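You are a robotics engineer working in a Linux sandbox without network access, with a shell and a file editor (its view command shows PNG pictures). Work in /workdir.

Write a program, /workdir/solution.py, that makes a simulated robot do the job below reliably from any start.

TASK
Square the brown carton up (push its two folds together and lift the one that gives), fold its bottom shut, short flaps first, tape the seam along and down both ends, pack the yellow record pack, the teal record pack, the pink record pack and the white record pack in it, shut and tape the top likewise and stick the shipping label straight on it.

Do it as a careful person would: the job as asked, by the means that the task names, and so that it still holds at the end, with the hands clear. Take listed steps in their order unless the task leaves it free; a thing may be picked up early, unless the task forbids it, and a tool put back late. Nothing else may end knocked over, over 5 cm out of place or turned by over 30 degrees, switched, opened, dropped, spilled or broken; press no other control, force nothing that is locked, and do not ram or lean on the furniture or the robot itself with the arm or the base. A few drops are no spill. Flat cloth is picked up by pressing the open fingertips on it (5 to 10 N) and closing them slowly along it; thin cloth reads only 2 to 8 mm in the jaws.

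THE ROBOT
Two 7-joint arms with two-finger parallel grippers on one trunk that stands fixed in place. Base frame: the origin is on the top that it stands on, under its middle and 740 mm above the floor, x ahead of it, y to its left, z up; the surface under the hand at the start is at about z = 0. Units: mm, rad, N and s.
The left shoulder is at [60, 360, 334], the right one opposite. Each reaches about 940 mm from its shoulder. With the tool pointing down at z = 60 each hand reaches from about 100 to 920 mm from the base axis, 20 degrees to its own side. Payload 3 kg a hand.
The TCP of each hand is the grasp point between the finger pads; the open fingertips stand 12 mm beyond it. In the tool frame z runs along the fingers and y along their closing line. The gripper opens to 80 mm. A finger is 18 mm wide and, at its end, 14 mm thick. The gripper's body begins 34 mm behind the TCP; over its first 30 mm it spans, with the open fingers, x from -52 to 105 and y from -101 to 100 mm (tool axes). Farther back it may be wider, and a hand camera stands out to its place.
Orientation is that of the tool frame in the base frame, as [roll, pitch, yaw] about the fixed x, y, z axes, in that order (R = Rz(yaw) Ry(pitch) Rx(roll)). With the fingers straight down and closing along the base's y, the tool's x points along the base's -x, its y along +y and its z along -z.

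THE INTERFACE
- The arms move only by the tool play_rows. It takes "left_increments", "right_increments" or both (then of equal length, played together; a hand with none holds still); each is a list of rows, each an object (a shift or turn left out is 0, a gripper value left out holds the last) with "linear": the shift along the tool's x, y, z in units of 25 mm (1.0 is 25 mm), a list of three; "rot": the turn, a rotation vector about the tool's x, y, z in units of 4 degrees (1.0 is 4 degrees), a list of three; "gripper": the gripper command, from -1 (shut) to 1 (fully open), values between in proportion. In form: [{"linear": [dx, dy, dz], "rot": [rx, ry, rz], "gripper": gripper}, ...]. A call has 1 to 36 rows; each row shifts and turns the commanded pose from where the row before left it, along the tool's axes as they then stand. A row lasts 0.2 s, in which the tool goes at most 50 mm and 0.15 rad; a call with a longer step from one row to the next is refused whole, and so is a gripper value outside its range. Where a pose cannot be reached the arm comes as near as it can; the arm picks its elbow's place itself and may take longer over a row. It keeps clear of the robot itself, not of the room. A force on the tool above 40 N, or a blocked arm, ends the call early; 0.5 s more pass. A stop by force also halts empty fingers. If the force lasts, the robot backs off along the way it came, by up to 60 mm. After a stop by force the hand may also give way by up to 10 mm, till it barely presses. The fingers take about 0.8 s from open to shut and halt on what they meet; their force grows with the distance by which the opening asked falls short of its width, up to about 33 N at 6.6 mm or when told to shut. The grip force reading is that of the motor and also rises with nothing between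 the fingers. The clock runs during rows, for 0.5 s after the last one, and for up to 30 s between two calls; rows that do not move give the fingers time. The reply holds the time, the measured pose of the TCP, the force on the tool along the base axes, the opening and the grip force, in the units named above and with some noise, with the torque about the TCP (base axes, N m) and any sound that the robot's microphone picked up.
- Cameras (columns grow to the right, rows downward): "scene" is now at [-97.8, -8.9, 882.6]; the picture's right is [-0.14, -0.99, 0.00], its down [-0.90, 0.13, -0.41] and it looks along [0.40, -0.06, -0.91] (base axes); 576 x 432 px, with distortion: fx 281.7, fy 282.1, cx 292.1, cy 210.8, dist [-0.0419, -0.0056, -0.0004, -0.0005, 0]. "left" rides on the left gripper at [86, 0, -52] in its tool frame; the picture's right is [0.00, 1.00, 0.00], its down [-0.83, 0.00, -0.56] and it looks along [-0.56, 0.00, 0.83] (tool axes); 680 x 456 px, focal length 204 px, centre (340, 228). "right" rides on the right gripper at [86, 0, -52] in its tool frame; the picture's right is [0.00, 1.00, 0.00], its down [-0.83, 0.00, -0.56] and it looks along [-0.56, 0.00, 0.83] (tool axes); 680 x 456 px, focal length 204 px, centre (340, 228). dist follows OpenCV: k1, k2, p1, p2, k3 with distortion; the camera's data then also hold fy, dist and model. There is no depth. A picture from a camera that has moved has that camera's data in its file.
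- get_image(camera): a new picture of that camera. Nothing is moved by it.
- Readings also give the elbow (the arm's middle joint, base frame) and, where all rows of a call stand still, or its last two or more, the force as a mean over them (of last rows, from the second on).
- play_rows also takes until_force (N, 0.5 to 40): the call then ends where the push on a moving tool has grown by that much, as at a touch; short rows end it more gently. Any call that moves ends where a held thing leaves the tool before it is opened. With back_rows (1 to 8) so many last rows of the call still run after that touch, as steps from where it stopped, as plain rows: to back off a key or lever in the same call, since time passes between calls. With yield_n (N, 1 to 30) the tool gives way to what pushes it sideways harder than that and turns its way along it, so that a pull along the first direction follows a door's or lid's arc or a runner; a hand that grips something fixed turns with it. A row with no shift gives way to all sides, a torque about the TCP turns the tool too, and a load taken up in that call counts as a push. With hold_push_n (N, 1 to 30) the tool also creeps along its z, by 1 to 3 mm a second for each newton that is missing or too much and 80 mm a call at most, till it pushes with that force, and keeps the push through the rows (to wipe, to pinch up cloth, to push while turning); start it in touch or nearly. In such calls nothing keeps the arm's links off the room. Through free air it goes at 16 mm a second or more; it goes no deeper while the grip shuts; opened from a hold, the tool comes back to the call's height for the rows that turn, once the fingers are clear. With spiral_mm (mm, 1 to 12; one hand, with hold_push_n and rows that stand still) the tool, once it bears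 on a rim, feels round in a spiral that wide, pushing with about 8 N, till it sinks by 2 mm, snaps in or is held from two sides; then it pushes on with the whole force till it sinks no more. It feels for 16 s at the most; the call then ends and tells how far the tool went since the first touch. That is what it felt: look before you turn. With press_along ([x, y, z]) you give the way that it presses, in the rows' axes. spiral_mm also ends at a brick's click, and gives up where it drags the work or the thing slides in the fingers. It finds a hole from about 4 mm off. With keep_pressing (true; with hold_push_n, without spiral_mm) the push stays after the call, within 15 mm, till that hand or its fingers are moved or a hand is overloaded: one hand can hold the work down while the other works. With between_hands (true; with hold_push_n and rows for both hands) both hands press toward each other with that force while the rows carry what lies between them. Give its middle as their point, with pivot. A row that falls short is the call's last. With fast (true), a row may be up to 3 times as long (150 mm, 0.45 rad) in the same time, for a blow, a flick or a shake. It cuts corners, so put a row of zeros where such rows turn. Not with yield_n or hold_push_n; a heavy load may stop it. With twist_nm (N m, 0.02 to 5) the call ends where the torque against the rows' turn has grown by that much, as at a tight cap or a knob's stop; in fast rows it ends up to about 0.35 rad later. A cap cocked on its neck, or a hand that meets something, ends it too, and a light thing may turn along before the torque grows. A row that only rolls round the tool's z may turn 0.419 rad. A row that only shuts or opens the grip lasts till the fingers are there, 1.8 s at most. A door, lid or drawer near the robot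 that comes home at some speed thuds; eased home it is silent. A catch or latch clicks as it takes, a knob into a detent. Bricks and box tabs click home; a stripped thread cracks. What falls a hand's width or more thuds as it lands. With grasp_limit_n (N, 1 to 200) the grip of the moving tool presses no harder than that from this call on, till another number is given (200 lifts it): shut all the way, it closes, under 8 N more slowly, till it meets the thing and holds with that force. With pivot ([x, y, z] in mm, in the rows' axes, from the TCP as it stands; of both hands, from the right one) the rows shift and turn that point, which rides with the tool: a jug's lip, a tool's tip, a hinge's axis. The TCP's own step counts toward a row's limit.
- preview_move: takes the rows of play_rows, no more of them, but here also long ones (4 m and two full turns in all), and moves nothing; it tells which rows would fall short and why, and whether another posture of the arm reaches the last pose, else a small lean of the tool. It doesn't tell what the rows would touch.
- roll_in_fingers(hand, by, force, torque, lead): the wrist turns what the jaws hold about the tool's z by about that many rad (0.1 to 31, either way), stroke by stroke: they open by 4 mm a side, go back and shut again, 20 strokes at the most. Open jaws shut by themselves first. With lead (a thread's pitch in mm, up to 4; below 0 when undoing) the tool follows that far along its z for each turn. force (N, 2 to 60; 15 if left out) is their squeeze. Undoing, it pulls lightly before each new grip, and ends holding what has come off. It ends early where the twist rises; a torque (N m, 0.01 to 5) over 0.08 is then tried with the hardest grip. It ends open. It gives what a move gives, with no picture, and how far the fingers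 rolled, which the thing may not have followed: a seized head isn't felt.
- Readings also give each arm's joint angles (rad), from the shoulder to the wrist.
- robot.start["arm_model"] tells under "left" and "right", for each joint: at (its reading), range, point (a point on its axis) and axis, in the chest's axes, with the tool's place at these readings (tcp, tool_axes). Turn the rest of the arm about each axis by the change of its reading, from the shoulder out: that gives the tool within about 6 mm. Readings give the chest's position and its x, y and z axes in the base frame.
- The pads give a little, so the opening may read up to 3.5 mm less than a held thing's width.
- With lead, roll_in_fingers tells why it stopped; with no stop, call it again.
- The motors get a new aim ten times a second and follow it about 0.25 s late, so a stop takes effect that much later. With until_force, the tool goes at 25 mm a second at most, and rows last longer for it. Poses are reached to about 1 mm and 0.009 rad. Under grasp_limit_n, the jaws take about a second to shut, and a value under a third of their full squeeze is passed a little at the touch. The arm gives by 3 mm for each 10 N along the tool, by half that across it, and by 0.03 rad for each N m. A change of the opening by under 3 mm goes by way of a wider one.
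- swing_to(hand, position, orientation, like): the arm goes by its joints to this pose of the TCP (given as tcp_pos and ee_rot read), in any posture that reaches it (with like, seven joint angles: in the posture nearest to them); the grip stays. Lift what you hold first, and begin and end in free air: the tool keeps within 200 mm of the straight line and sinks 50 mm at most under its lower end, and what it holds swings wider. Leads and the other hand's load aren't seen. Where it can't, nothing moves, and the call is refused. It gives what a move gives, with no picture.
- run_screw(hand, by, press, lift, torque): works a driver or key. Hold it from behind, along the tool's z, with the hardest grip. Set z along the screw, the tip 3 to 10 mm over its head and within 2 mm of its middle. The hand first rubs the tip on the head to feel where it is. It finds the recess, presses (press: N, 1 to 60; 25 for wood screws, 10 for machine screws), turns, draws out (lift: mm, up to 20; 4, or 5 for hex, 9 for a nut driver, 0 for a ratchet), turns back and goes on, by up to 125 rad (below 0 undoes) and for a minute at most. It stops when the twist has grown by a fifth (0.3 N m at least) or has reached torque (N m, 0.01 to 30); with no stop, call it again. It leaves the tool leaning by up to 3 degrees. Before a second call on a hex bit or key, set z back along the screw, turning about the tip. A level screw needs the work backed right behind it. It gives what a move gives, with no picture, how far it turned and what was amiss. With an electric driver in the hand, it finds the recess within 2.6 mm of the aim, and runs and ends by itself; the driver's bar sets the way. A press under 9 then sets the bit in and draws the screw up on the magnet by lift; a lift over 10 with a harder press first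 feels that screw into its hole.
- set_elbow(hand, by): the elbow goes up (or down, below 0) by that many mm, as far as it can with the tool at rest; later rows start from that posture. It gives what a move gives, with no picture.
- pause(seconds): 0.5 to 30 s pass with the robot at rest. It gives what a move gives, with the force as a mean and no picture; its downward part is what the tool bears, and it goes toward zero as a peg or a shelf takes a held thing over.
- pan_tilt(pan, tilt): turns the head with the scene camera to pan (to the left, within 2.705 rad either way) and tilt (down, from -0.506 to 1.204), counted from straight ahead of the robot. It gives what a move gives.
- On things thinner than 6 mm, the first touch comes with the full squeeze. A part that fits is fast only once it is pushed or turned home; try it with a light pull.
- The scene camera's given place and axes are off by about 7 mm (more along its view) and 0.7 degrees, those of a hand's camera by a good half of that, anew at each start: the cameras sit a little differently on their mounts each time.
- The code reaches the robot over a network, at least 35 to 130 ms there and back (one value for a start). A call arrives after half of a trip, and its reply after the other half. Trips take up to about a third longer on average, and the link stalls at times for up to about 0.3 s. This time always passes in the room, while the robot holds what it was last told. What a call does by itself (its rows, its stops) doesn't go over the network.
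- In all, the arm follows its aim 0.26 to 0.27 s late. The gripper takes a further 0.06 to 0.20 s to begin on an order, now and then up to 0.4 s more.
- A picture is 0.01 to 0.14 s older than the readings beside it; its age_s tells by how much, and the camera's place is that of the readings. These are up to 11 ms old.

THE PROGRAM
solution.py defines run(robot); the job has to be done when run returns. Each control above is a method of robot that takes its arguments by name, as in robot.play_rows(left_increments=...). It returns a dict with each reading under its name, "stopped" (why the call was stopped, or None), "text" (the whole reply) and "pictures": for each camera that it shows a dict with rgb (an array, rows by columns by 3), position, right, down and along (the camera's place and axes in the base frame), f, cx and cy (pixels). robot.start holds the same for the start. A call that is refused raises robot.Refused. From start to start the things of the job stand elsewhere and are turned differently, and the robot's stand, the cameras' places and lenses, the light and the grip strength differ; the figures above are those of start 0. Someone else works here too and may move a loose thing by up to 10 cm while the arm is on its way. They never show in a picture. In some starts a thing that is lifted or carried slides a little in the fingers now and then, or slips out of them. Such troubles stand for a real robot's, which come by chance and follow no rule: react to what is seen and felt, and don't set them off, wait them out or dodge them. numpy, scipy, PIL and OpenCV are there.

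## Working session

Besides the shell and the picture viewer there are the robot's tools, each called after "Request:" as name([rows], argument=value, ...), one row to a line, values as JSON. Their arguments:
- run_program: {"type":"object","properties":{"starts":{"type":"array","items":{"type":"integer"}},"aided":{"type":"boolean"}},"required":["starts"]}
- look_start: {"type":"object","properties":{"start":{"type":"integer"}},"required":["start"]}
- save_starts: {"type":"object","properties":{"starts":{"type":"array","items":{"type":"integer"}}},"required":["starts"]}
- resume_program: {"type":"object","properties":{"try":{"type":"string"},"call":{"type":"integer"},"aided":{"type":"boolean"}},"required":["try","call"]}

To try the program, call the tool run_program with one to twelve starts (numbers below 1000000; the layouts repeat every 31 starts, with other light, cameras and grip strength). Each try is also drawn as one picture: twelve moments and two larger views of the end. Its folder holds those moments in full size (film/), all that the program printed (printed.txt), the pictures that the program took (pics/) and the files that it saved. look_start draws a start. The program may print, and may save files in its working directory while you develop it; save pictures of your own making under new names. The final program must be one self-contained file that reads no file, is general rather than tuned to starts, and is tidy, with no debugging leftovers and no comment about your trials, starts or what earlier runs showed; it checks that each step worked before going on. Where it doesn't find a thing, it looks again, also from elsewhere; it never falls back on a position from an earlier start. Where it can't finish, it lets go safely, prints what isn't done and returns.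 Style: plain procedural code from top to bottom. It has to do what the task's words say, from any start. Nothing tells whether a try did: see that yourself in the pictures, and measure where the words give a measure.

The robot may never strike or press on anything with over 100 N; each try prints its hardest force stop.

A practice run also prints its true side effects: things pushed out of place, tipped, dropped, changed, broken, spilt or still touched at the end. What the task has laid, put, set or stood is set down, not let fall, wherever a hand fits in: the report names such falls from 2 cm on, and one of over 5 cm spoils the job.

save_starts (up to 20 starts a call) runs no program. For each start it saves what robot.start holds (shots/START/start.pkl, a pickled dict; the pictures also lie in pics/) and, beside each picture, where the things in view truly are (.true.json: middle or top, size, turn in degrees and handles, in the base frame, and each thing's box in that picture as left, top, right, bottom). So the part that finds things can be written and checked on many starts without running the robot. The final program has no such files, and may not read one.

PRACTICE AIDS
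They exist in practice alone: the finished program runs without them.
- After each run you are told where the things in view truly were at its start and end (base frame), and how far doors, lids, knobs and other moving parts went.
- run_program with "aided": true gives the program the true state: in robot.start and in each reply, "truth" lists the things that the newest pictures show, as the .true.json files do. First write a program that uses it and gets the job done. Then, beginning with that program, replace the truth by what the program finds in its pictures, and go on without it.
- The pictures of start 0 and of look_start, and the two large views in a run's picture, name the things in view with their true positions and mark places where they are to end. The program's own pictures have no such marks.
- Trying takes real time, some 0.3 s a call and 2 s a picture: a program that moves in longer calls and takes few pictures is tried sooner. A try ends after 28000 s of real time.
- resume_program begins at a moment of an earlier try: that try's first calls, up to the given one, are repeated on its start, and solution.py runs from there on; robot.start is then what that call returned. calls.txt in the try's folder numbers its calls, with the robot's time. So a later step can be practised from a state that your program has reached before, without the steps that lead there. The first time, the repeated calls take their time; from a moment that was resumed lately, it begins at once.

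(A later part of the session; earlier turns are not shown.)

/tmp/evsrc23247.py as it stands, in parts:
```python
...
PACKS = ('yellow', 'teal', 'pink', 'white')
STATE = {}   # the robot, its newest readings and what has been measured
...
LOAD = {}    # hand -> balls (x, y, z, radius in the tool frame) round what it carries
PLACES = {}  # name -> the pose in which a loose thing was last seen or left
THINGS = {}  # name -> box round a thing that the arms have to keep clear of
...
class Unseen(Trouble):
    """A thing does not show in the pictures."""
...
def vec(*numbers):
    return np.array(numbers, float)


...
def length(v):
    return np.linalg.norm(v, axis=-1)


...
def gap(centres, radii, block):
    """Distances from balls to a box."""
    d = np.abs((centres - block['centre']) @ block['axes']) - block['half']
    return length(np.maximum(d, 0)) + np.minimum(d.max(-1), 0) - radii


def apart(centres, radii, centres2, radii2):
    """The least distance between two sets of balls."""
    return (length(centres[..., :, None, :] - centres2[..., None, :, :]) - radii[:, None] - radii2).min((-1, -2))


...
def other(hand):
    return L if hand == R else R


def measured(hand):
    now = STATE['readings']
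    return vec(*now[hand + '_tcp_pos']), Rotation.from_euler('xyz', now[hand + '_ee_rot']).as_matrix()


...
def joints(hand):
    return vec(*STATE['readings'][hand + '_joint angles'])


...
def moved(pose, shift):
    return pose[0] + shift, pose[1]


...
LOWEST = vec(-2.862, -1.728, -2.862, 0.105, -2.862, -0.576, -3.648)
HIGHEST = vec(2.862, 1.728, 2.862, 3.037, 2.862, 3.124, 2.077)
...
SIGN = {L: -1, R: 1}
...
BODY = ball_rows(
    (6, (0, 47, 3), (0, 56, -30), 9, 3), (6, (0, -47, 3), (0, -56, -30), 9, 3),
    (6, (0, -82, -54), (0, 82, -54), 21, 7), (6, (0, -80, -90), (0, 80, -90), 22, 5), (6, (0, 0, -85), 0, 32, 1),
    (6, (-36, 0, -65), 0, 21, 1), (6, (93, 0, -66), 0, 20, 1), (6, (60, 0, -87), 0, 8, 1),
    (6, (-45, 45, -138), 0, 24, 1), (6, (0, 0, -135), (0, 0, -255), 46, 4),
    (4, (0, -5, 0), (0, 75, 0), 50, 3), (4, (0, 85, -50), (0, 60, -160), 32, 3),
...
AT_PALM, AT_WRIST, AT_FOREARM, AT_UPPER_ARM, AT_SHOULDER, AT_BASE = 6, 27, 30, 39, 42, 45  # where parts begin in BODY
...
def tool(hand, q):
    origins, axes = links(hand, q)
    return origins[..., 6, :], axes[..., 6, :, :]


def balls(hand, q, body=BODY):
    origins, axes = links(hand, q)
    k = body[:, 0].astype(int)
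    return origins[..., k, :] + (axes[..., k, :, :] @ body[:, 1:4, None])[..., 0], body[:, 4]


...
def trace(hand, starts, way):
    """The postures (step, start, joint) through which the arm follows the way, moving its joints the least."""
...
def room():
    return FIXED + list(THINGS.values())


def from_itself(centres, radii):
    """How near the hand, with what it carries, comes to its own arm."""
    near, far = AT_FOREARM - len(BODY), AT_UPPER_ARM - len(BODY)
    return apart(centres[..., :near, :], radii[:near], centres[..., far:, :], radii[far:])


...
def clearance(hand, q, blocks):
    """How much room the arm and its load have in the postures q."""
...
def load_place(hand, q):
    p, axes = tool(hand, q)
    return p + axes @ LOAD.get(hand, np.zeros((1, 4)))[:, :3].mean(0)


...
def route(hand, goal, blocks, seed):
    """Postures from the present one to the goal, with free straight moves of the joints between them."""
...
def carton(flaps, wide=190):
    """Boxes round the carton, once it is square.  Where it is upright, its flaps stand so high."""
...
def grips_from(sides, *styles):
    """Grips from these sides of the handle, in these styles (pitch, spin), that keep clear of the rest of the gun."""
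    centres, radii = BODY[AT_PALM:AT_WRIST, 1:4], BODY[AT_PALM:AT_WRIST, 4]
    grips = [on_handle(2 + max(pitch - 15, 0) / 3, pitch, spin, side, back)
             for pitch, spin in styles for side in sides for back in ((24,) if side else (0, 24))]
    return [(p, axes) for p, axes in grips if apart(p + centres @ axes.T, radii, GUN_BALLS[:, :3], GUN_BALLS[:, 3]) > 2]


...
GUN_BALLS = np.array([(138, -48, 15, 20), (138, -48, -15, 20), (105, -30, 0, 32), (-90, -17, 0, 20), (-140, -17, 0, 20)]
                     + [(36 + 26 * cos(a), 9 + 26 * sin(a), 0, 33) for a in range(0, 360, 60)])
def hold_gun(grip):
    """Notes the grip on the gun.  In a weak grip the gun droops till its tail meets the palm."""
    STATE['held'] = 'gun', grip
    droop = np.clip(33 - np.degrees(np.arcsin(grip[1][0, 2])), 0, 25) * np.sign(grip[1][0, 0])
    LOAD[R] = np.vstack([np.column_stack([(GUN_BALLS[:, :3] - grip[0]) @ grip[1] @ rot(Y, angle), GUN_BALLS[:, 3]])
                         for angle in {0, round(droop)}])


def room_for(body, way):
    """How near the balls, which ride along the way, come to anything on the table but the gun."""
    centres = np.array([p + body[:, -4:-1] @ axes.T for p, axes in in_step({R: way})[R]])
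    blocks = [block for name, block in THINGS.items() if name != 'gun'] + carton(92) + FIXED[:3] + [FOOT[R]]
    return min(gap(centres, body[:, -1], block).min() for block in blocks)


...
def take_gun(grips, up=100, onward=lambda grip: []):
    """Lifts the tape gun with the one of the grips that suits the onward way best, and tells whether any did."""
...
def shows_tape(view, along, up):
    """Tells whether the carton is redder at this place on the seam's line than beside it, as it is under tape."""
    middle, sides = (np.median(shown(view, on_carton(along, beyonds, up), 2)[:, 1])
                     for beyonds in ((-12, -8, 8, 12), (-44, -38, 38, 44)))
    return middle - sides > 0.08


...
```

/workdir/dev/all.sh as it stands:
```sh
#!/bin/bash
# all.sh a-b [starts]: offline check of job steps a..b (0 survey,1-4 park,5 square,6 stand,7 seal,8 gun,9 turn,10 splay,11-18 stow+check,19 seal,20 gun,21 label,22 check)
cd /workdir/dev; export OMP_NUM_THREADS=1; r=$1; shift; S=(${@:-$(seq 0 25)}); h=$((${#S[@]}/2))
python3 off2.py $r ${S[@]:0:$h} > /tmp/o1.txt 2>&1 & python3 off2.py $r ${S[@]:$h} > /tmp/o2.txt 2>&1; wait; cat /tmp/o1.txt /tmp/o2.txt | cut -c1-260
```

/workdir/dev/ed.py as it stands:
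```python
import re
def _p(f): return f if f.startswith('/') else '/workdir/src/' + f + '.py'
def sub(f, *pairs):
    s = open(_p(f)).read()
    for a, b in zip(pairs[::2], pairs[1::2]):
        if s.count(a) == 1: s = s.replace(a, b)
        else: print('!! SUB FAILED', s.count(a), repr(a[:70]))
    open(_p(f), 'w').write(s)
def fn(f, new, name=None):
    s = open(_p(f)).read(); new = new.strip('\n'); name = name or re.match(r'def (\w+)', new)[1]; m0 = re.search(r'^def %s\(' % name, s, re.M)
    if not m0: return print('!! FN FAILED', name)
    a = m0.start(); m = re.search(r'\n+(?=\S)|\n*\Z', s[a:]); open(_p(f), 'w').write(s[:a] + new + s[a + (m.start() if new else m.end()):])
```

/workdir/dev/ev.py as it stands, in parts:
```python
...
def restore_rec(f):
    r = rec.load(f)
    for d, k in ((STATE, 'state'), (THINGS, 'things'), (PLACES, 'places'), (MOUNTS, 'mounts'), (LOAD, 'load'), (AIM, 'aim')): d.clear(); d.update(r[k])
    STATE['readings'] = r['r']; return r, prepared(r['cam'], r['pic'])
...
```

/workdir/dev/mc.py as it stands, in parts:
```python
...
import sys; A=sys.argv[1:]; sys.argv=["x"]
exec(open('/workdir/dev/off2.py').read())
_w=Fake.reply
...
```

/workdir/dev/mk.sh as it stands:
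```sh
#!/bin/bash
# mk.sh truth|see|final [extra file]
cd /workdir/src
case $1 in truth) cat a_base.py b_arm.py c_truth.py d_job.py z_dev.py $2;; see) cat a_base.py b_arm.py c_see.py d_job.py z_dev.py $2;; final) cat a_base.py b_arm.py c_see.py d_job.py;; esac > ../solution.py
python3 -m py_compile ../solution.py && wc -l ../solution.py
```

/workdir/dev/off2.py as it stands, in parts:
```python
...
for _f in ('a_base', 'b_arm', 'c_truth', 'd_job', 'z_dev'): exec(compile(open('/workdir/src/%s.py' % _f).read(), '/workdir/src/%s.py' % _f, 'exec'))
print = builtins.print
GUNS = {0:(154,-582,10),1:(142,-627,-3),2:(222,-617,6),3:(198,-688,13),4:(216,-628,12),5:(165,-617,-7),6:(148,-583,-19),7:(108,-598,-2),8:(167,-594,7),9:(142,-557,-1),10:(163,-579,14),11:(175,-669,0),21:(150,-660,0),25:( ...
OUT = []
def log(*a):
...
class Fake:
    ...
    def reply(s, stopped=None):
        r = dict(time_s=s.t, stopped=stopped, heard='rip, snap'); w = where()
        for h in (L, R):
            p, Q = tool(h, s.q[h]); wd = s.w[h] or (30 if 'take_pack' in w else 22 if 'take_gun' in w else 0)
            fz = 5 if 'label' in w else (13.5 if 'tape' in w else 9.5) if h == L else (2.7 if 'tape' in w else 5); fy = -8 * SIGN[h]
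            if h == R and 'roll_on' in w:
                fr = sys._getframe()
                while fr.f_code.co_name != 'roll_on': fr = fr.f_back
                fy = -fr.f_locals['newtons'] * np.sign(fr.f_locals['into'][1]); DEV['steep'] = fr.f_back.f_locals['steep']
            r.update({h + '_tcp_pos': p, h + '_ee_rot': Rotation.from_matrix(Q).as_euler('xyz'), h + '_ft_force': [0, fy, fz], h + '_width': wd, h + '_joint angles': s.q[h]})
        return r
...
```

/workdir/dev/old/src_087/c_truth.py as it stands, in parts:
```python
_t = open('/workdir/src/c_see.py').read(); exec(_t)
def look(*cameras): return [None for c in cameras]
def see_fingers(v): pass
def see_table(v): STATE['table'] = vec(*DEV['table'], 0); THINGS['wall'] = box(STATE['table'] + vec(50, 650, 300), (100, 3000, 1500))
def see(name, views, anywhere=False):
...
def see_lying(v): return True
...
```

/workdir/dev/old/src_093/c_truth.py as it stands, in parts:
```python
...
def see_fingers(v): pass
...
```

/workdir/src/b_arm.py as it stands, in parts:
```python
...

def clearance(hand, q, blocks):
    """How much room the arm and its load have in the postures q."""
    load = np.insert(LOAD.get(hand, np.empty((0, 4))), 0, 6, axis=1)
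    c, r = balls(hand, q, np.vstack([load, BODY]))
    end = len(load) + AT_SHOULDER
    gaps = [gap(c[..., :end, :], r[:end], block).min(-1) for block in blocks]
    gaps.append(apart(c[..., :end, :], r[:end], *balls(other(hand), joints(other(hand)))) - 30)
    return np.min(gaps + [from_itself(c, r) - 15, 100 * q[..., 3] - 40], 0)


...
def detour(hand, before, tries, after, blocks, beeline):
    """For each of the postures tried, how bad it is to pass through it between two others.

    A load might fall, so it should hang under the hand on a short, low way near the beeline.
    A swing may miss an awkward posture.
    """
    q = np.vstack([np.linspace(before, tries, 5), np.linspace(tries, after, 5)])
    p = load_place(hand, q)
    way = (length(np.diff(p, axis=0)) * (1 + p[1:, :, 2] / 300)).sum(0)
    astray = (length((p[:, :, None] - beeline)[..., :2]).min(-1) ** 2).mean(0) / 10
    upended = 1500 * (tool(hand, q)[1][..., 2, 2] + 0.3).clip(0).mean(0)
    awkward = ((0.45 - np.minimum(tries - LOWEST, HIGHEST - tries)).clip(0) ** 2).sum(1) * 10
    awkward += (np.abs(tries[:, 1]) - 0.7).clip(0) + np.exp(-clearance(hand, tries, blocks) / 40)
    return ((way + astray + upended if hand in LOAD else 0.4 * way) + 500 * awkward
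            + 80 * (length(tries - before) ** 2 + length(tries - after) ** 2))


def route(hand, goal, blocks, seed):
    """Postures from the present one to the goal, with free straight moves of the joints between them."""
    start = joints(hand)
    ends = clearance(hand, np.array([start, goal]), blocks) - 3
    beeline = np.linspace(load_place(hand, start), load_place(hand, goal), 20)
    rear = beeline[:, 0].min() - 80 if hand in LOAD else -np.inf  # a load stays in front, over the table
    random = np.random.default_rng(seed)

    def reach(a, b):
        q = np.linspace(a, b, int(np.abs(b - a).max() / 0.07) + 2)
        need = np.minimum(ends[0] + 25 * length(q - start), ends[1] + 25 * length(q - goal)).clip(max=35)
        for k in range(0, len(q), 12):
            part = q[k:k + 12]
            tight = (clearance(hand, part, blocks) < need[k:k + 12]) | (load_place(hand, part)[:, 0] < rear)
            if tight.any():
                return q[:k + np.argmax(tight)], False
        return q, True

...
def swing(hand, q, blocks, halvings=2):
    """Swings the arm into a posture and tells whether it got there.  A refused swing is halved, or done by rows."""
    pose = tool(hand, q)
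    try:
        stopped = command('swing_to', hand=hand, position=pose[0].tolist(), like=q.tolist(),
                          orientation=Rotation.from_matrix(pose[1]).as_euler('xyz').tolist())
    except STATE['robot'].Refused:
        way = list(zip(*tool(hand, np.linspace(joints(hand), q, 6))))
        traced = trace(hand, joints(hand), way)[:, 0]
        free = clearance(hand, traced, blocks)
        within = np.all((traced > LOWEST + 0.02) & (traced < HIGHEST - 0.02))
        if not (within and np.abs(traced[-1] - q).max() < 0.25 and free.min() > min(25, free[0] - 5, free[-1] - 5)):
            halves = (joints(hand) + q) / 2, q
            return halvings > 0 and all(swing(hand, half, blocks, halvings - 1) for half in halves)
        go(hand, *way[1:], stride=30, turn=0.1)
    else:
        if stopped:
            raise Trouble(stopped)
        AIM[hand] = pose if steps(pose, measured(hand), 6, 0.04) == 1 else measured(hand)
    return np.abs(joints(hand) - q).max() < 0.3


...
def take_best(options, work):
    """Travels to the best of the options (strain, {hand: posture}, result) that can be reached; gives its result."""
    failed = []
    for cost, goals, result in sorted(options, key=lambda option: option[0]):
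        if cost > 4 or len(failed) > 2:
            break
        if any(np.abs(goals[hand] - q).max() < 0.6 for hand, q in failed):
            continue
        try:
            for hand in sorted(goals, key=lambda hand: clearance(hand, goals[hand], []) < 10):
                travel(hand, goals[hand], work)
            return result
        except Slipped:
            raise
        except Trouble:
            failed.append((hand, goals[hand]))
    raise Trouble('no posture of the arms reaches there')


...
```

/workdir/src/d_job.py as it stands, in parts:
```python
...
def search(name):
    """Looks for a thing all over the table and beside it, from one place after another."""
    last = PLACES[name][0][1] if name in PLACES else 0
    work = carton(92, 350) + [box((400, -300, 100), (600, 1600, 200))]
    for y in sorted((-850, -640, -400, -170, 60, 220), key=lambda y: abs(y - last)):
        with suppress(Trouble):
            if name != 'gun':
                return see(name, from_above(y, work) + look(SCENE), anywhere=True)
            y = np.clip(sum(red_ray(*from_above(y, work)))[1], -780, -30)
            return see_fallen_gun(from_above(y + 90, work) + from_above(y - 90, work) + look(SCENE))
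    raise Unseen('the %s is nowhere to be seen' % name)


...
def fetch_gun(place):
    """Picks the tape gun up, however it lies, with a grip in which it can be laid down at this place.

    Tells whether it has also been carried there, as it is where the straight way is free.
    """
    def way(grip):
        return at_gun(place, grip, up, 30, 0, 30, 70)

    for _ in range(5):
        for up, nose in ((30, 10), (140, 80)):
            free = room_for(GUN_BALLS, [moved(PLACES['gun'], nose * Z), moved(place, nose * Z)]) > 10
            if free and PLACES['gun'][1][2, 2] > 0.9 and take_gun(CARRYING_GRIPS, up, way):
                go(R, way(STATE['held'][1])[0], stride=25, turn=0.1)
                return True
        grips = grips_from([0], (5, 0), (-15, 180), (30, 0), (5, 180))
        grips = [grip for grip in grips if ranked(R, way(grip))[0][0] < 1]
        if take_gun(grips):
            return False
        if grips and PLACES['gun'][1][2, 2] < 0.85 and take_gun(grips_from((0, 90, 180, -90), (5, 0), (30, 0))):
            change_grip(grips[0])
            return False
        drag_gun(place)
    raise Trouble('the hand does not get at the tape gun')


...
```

View /tmp/m.png

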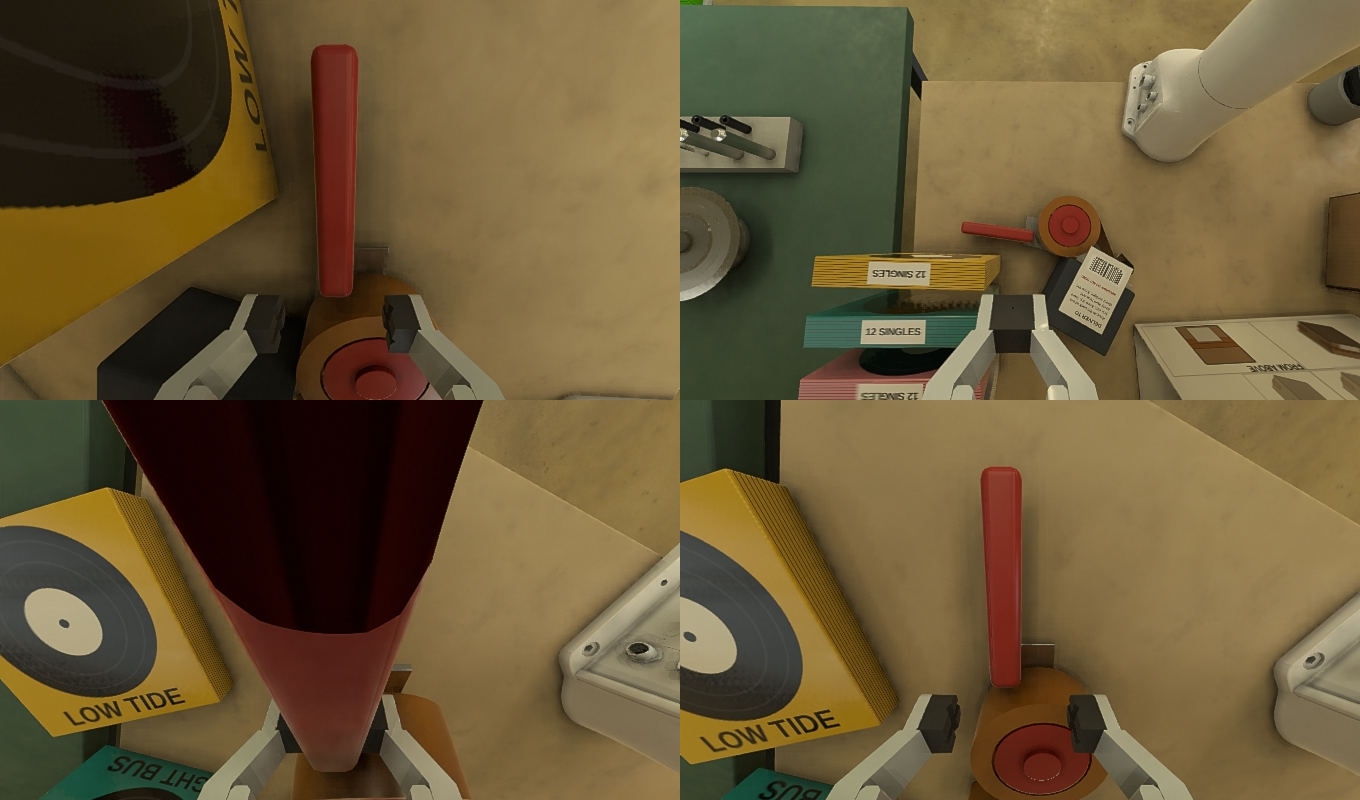

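```bash
cd /workdir/dev && cat > _e.py <<'E'
from ed import *
fn('b_arm', '''
def clearances(hand, q, blocks):
    """How much room the arm and its load have in the postures q, from one obstacle after another."""
    load = np.insert(LOAD.get(hand, np.empty((0, 4))), 0, 6, axis=1)
    c, r = balls(hand, q, np.vstack([load, BODY]))
    end = len(load) + AT_SHOULDER
    gaps = [part.min(-1) for block in blocks
            for part in np.split(gap(c[..., :end, :], r[:end], block), [len(load)], -1) if part.size]
    gaps.append(apart(c[..., :end, :], r[:end], *balls(other(hand), joints(other(hand)))) - 30)
    return np.array(gaps + [from_itself(c, r) - 15, 100 * q[..., 3] - 40])
''', 'clearance')
sub('b_arm',
"np.exp(-clearance(hand, tries, blocks) / 40)", "np.exp(-clearances(hand, tries, blocks).min(0) / 40)",
"ends = clearance(hand, np.array([start, goal]), blocks) - 3", "ends = clearances(hand, np.array([start, goal]), blocks) - 3",
"""        need = np.minimum(ends[0] + 25 * length(q - start), ends[1] + 25 * length(q - goal)).clip(max=35)
""", """        need = np.minimum(ends[:, :1] + 25 * length(q - start), ends[:, 1:] + 25 * length(q - goal))
        need = np.minimum(need, need.min(0).clip(15, 35))
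""",
"""            tight = (clearance(hand, part, blocks) < need[k:k + 12]) | (load_place(hand, part)[:, 0] < rear)
""", """            tight = (clearances(hand, part, blocks) < need[:, k:k + 12]).any(0) | (load_place(hand, part)[:, 0] < rear)
""",
"""        free = clearance(hand, traced, blocks)
        within = np.all((traced > LOWEST + 0.02) & (traced < HIGHEST - 0.02))
        if not (within and np.abs(traced[-1] - q).max() < 0.25 and free.min() > min(25, free[0] - 5, free[-1] - 5)):
""", """        gaps = clearances(hand, traced, blocks).T
        free = np.all(gaps > np.minimum(gaps[0], gaps[-1]).clip(max=30) - 5)
        within = np.all((traced > LOWEST + 0.02) & (traced < HIGHEST - 0.02))
        if not (free and within and np.abs(traced[-1] - q).max() < 0.25):
""",
"clearance(hand, goals[hand], []) < 10", "clearances(hand, goals[hand], []).min() < 10")
sub('d_job', "raise Unseen('the %s is nowhere to be seen' % name)", "raise Unseen('the %s is nowhere to be seen' % (name + ' pack' * (name in PACKS)))")
E
python3 _e.py; grep -n "clearance(" ../src/*.py; cat > _t.py <<'E'
from ev import *
run='/workdir/runs/100_start404/'
r,view=restore_rec(run+'rec_478.pkl'); p,Q=measured(R)
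S=[eval(l) for l in open(run+'swings.txt')]; S=[s for s in S if 1019<s[5]<1028]
hold_gun(((vec(285,-664,32)-PLACES['gun'][0])@PLACES['gun'][1],PLACES['gun'][1].T@Q)); del THINGS['gun']
STATE['readings']['right_joint angles']=S[0][2]; blocks=room()+carton(92)
print(clearances(R,joints(R),blocks).round())
for seed in range(3):
    t=time.time(); path=route(R,np.array(S[-1][3]),blocks,seed); q=np.vstack([np.linspace(a,b,8) for a,b in zip(path,path[1:])])
    print(len(path),gap(*balls(R,q),THINGS['yellow']).min(1).round(),time.time()-t)
E
OMP_NUM_THREADS=1 python3 _t.py; time ./all.sh 0-26
```

```text
[541. 301. 504. 424. 508. 420.  20. 118. 287. 259. 112. 244.  -8.  78. 202. 120. 143.  67.  81.  28.  19.  27. 396. 339. 571.  45. 237.]
0 t225 cpu18 STOP 6 the hands do not meet the folds |
1 t229 cpu13 STOP 6 the hands do not meet the folds |
2 t234 cpu14 STOP 6 the hands do not meet the folds |
3 t218 cpu13 STOP 6 the hands do not meet the folds |
4 t209 cpu11 STOP 6 the hands do not meet the folds |
5 t229 cpu11 STOP 6 the hands do not meet the folds |
6 t242 cpu16 STOP 6 the hands do not meet the folds |
7 t238 cpu15 STOP 6 the hands do not meet the folds |
8 t227 cpu10 STOP 6 the hands do not meet the folds |
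9 t224 cpu13 STOP 6 the hands do not meet the folds |
10 t236 cpu14 STOP 6 the hands do not meet the folds |
11 t218 cpu11 STOP 6 the hands do not meet the folds |
12 t221 cpu9 STOP 6 the hands do not meet the folds |
13 t234 cpu13 STOP 6 the hands do not meet the folds |
14 t227 cpu11 STOP 6 the hands do not meet the folds |
15 t236 cpu11 STOP 6 the hands do not meet the folds |
16 t234 cpu15 STOP 6 the hands do not meet the folds |
17 t246 cpu13 STOP 6 the hands do not meet the folds |
18 t235 cpu12 STOP 6 the hands do not meet the folds |
19 t225 cpu12 STOP 6 the hands do not meet the folds |
20 t235 cpu13 STOP 6 the hands do not meet the folds |
21 t220 cpu12 STOP 6 the hands do not meet the folds |
22 t223 cpu12 STOP 6 the hands do not meet the folds |
23 t234 cpu15 STOP 6 the hands do not meet the folds |
24 t234 cpu14 STOP 6 the hands do not meet the folds |
25 t235 cpu14 STOP 6 the hands do not meet the folds |Traceback (most recent call last):
  File "/workdir/dev/_t.py", line 9, in <module>
    t=time.time(); path=route(R,np.array(S[-1][3]),blocks,seed); q=np.vstack([np.linspace(a,b,8) for a,b in zip(path,path[1:])])
                        ~~~~~^^^^^^^^^^^^^^^^^^^^^^^^^^^^^^^^^^
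  File "/tmp/evsrc23270.py", line 547, in route
    raise Trouble('there is no free way for the %s arm' % hand)
ev.Trouble: there is no free way for the right arm

real	2m55.299s
user	5m34.177s
sys	0m7.772s
```

```bash
cd /workdir/dev && python3 - <<'E'
import sys; sys.path.insert(0,'/workdir/dev')
from ed import *
sub('/workdir/dev/off2.py', "fy = -8 * SIGN[h]", "fy = (-25 if 'open_up' in w else -8) * SIGN[h]")
sub('b_arm', "need.min(0).clip(15, 35)", "need.min(0).clip(10, 35)")
E
cat > _t.py <<'E'
from ev import *
run='/workdir/runs/100_start404/'
r,view=restore_rec(run+'rec_478.pkl'); p,Q=measured(R)
S=[eval(l) for l in open(run+'swings.txt')]; S=[s for s in S if 1019<s[5]<1028]
hold_gun(((vec(285,-664,32)-PLACES['gun'][0])@PLACES['gun'][1],PLACES['gun'][1].T@Q)); del THINGS['gun']
blocks=room()+carton(92); q0=np.array(S[0][2]); P=tool(R,q0)
for by in (0*Z,40*Z-40*P[1][:,2],60*Z):
  STATE['readings']['right_joint angles']=trace(R,q0,[P,moved(P,by)])[-1,0]
  print(clearances(R,joints(R),blocks).round())
  for seed in range(3):
    t=time.time()
    try: path=route(R,np.array(S[-1][3]),blocks,seed)
    except Trouble: print('none',time.time()-t); continue
    q=np.vstack([np.linspace(a,b,8) for a,b in zip(path,path[1:])])
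    print(len(path),gap(*balls(R,q),THINGS['yellow']).min().round(),time.time()-t)
E
OMP_NUM_THREADS=1 python3 _t.py; time ./all.sh 6-26
```

```text
[541. 301. 504. 424. 508. 420.  20. 118. 287. 259. 112. 244.  -8.  78. 202. 120. 143.  67.  81.  28.  19.  27. 396. 339. 571.  45. 237.]
none 3.3310201168060303
4 10.0 2.3190035820007324
4 8.0 1.3040378093719482
[534. 291. 509. 410. 509. 406.  98. 197. 286. 258. 141. 263.  28. 136. 203. 143. 144. 100.  83.  62.  25.  42. 386. 336. 559.  52. 240.]
4 27.0 1.2031023502349854
3 27.0 0.6950228214263916
3 29.0 0.6491930484771729
[541. 293. 514. 414. 514. 409.  80. 178. 287. 259. 137. 264.  10. 124. 202. 132. 144.  85.  82.  53.  20.  27. 396. 336. 561.  51. 238.]
4 15.0 0.902982234954834
3 13.0 0.653317928314209
4 12.0 0.9258098602294922
Traceback (most recent call last):
  File "/workdir/dev/off2.py", line 93, in <module>
    try: f = part(n, a, b)
             ~~~~^^^^^^^^^
  File "/workdir/dev/off2.py", line 83, in part
    try: step(*args)
         ~~~~^^^^^^^
  File "/workdir/src/d_job.py", line 989, in seal
    if not taped():
           ~~~~~^^
  File "/workdir/src/d_job.py", line 977, in taped
    return (all(shows_tape(scene, along, 2) or shows_tape(left if along < 0 else right, along, 2)
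            ~~~^^^^^^^^^^^^^^^^^^^^^^^^^^^^^^^^^^^^^^^^^^^^^^^^^^^^^^^^^^^^^^^^^^^^^^^^^^^^^^^^^^
  File "/workdir/src/d_job.py", line 977, in <genexpr>
    return (all(shows_tape(scene, along, 2) or shows_tape(left if along < 0 else right, along, 2)
                ~~~~~~~~~~^^^^^^^^^^^^^^^^^
  File "/workdir/src/d_job.py", line 962, in shows_tape
    middle, sides = (np.median(shown(view, on_carton(along, beyonds, up), 2)[:, 1])
    ^^^^^^^^^^^^^
  File "/workdir/src/d_job.py", line 962, in <genexpr>
    middle, sides = (np.median(shown(view, on_carton(along, beyonds, up), 2)[:, 1])
                               ~~~~~^^^^^^^^^^^^^^^^^^^^^^^^^^^^^^^^^^^^^^^^
  File "<string>", line 68, in shown
TypeError: 'NoneType' object is not subscriptable
Traceback (most recent call last):
  File "/workdir/dev/off2.py", line 93, in <module>
    try: f = part(n, a, b)
             ~~~~^^^^^^^^^
  File "/workdir/dev/off2.py", line 83, in part
    try: step(*args)
         ~~~~^^^^^^^
  File "/workdir/src/d_job.py", line 989, in seal
    if not taped():
           ~~~~~^^
  File "/workdir/src/d_job.py", line 977, in taped
    return (all(shows_tape(scene, along, 2) or shows_tape(left if along < 0 else right, along, 2)
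            ~~~^^^^^^^^^^^^^^^^^^^^^^^^^^^^^^^^^^^^^^^^^^^^^^^^^^^^^^^^^^^^^^^^^^^^^^^^^^^^^^^^^^
  File "/workdir/src/d_job.py", line 977, in <genexpr>
    return (all(shows_tape(scene, along, 2) or shows_tape(left if along < 0 else right, along, 2)
                ~~~~~~~~~~^^^^^^^^^^^^^^^^^
  File "/workdir/src/d_job.py", line 962, in shows_tape
    middle, sides = (np.median(shown(view, on_carton(along, beyonds, up), 2)[:, 1])
    ^^^^^^^^^^^^^
  File "/workdir/src/d_job.py", line 962, in <genexpr>
    middle, sides = (np.median(shown(view, on_carton(along, beyonds, up), 2)[:, 1])
                               ~~~~~^^^^^^^^^^^^^^^^^^^^^^^^^^^^^^^^^^^^^^^^
  File "<string>", line 68, in shown
TypeError: 'NoneType' object is not subscriptable
real	0m26.859s
user	0m44.385s
sys	0m1.212s
```

```bash
cd /workdir/dev && python3 - <<'E'
import sys; sys.path.insert(0,'/workdir/dev')
from ed import *
sub('/workdir/dev/off2.py', "print = builtins.print\n", "print = builtins.print\ndef shows_tape(*a): return True\n")
sub('d_job', """        if take_gun(grips):
            return False
        if grips and PLACES['gun'][1][2, 2] < 0.85 and take_gun(grips_from((0, 90, 180, -90), (5, 0), (30, 0))):
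""", """        up = 100 if room_for(GUN_BALLS, [moved(PLACES['gun'], 100 * Z)]) > 35 else 200
        if take_gun(grips, up):
            return False
        if grips and PLACES['gun'][1][2, 2] < 0.85 and take_gun(grips_from((0, 90, 180, -90), (5, 0), (30, 0)), up):
""")
E
time ./all.sh 0-26
```

```text
Still running in the background as job /tmp/bash_jobs.1000/29f158c3fc80 (pid 23313).
```

```bash
cat /tmp/bash_jobs.1000/29f158c3fc80/stdout; cd /workdir/dev; ./mk.sh final; awk 'length>120' ../solution.py
```

```text
0 t1134 cpu61 steep74 steep68 | shut.over:r-leaflet=4 shut.hold:r-leaflet=4
1 t1124 cpu64 steep74 steep74 |
2 t1117 cpu61 steep74 steep62 |
3 t1118 cpu70 steep74 steep74 |
4 t1101 cpu65 steep74 steep74 |
5 t1132 cpu59 steep74 steep68 |
6 t1138 cpu65 steep74 steep74 |
7 t1153 cpu62 stand_up/carry/hop_both:c1.48 steep74 shut/hop_both:c1.03 steep68 lay_label/hop_both:c0.83 | stand_up:r-leaflet=6 shut.over:r-leaflet=2 shut.hold:r-leaflet=2 shut.out:r-leaflet=4 shut.brace:r-leaflet=5 shut.rise:r-leaflet=4
8 t1122 cpu59 steep74 steep68 |
9 t1128 cpu63 steep74 steep74 lay_label/hop_both:c0.82 |
10 t1140 cpu57 steep74 steep68 lay_label/hop_both:c0.83 |
11 t1126 cpu57 steep74 steep68 | shut.over:r-leaflet=4 shut.hold:r-leaflet=4 shut.out:r-leaflet=5 shut.brace:r-leaflet=6 shut.rise:r-leaflet=5
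12 t1107 cpu53 steep74 steep68 | shut.over:r-leaflet=3 shut.hold:r-leaflet=3 shut.out:r-leaflet=4 shut.brace:r-leaflet=5 shut.rise:r-leaflet=4
13 t1135 cpu57 steep74 steep74 |
14 t1129 cpu62 steep74 steep74 lay_label/hop_both:c0.83 |
15 t1133 cpu62 steep74 steep74 lay_label/hop_both:c0.83 | take_label:r-gun=2
16 t1119 cpu68 steep74 steep74 |
17 t1144 cpu67 steep74 steep68 |
18 t1132 cpu63 steep74 steep74 |
19 t1124 cpu60 steep74 steep62 |
20 t1134 cpu58 steep74 steep74 |
21 t1121 cpu59 steep74 steep62 | shut.over:r-leaflet=5 shut.hold:r-leaflet=6 shut.out:r-leaflet=6 shut.rise:r-leaflet=6
22 t1119 cpu66 steep74 steep68 |
23 t1133 cpu58 steep74 steep74 lay_label/hop_both:c0.82 | take_label:r-gun=0
24 t1136 cpu55 steep74 steep74 | turn_over:r-feeder=5 splay:r-feeder=5
25 t1134 cpu58 steep74 steep74 |
2359 ../solution.py
```

```bash
cd /workdir; cp solution.py dev/old/solution_101.py; rm -rf dev/old/src_101; cp -r src dev/old/src_101
```

```text
(no output)
```

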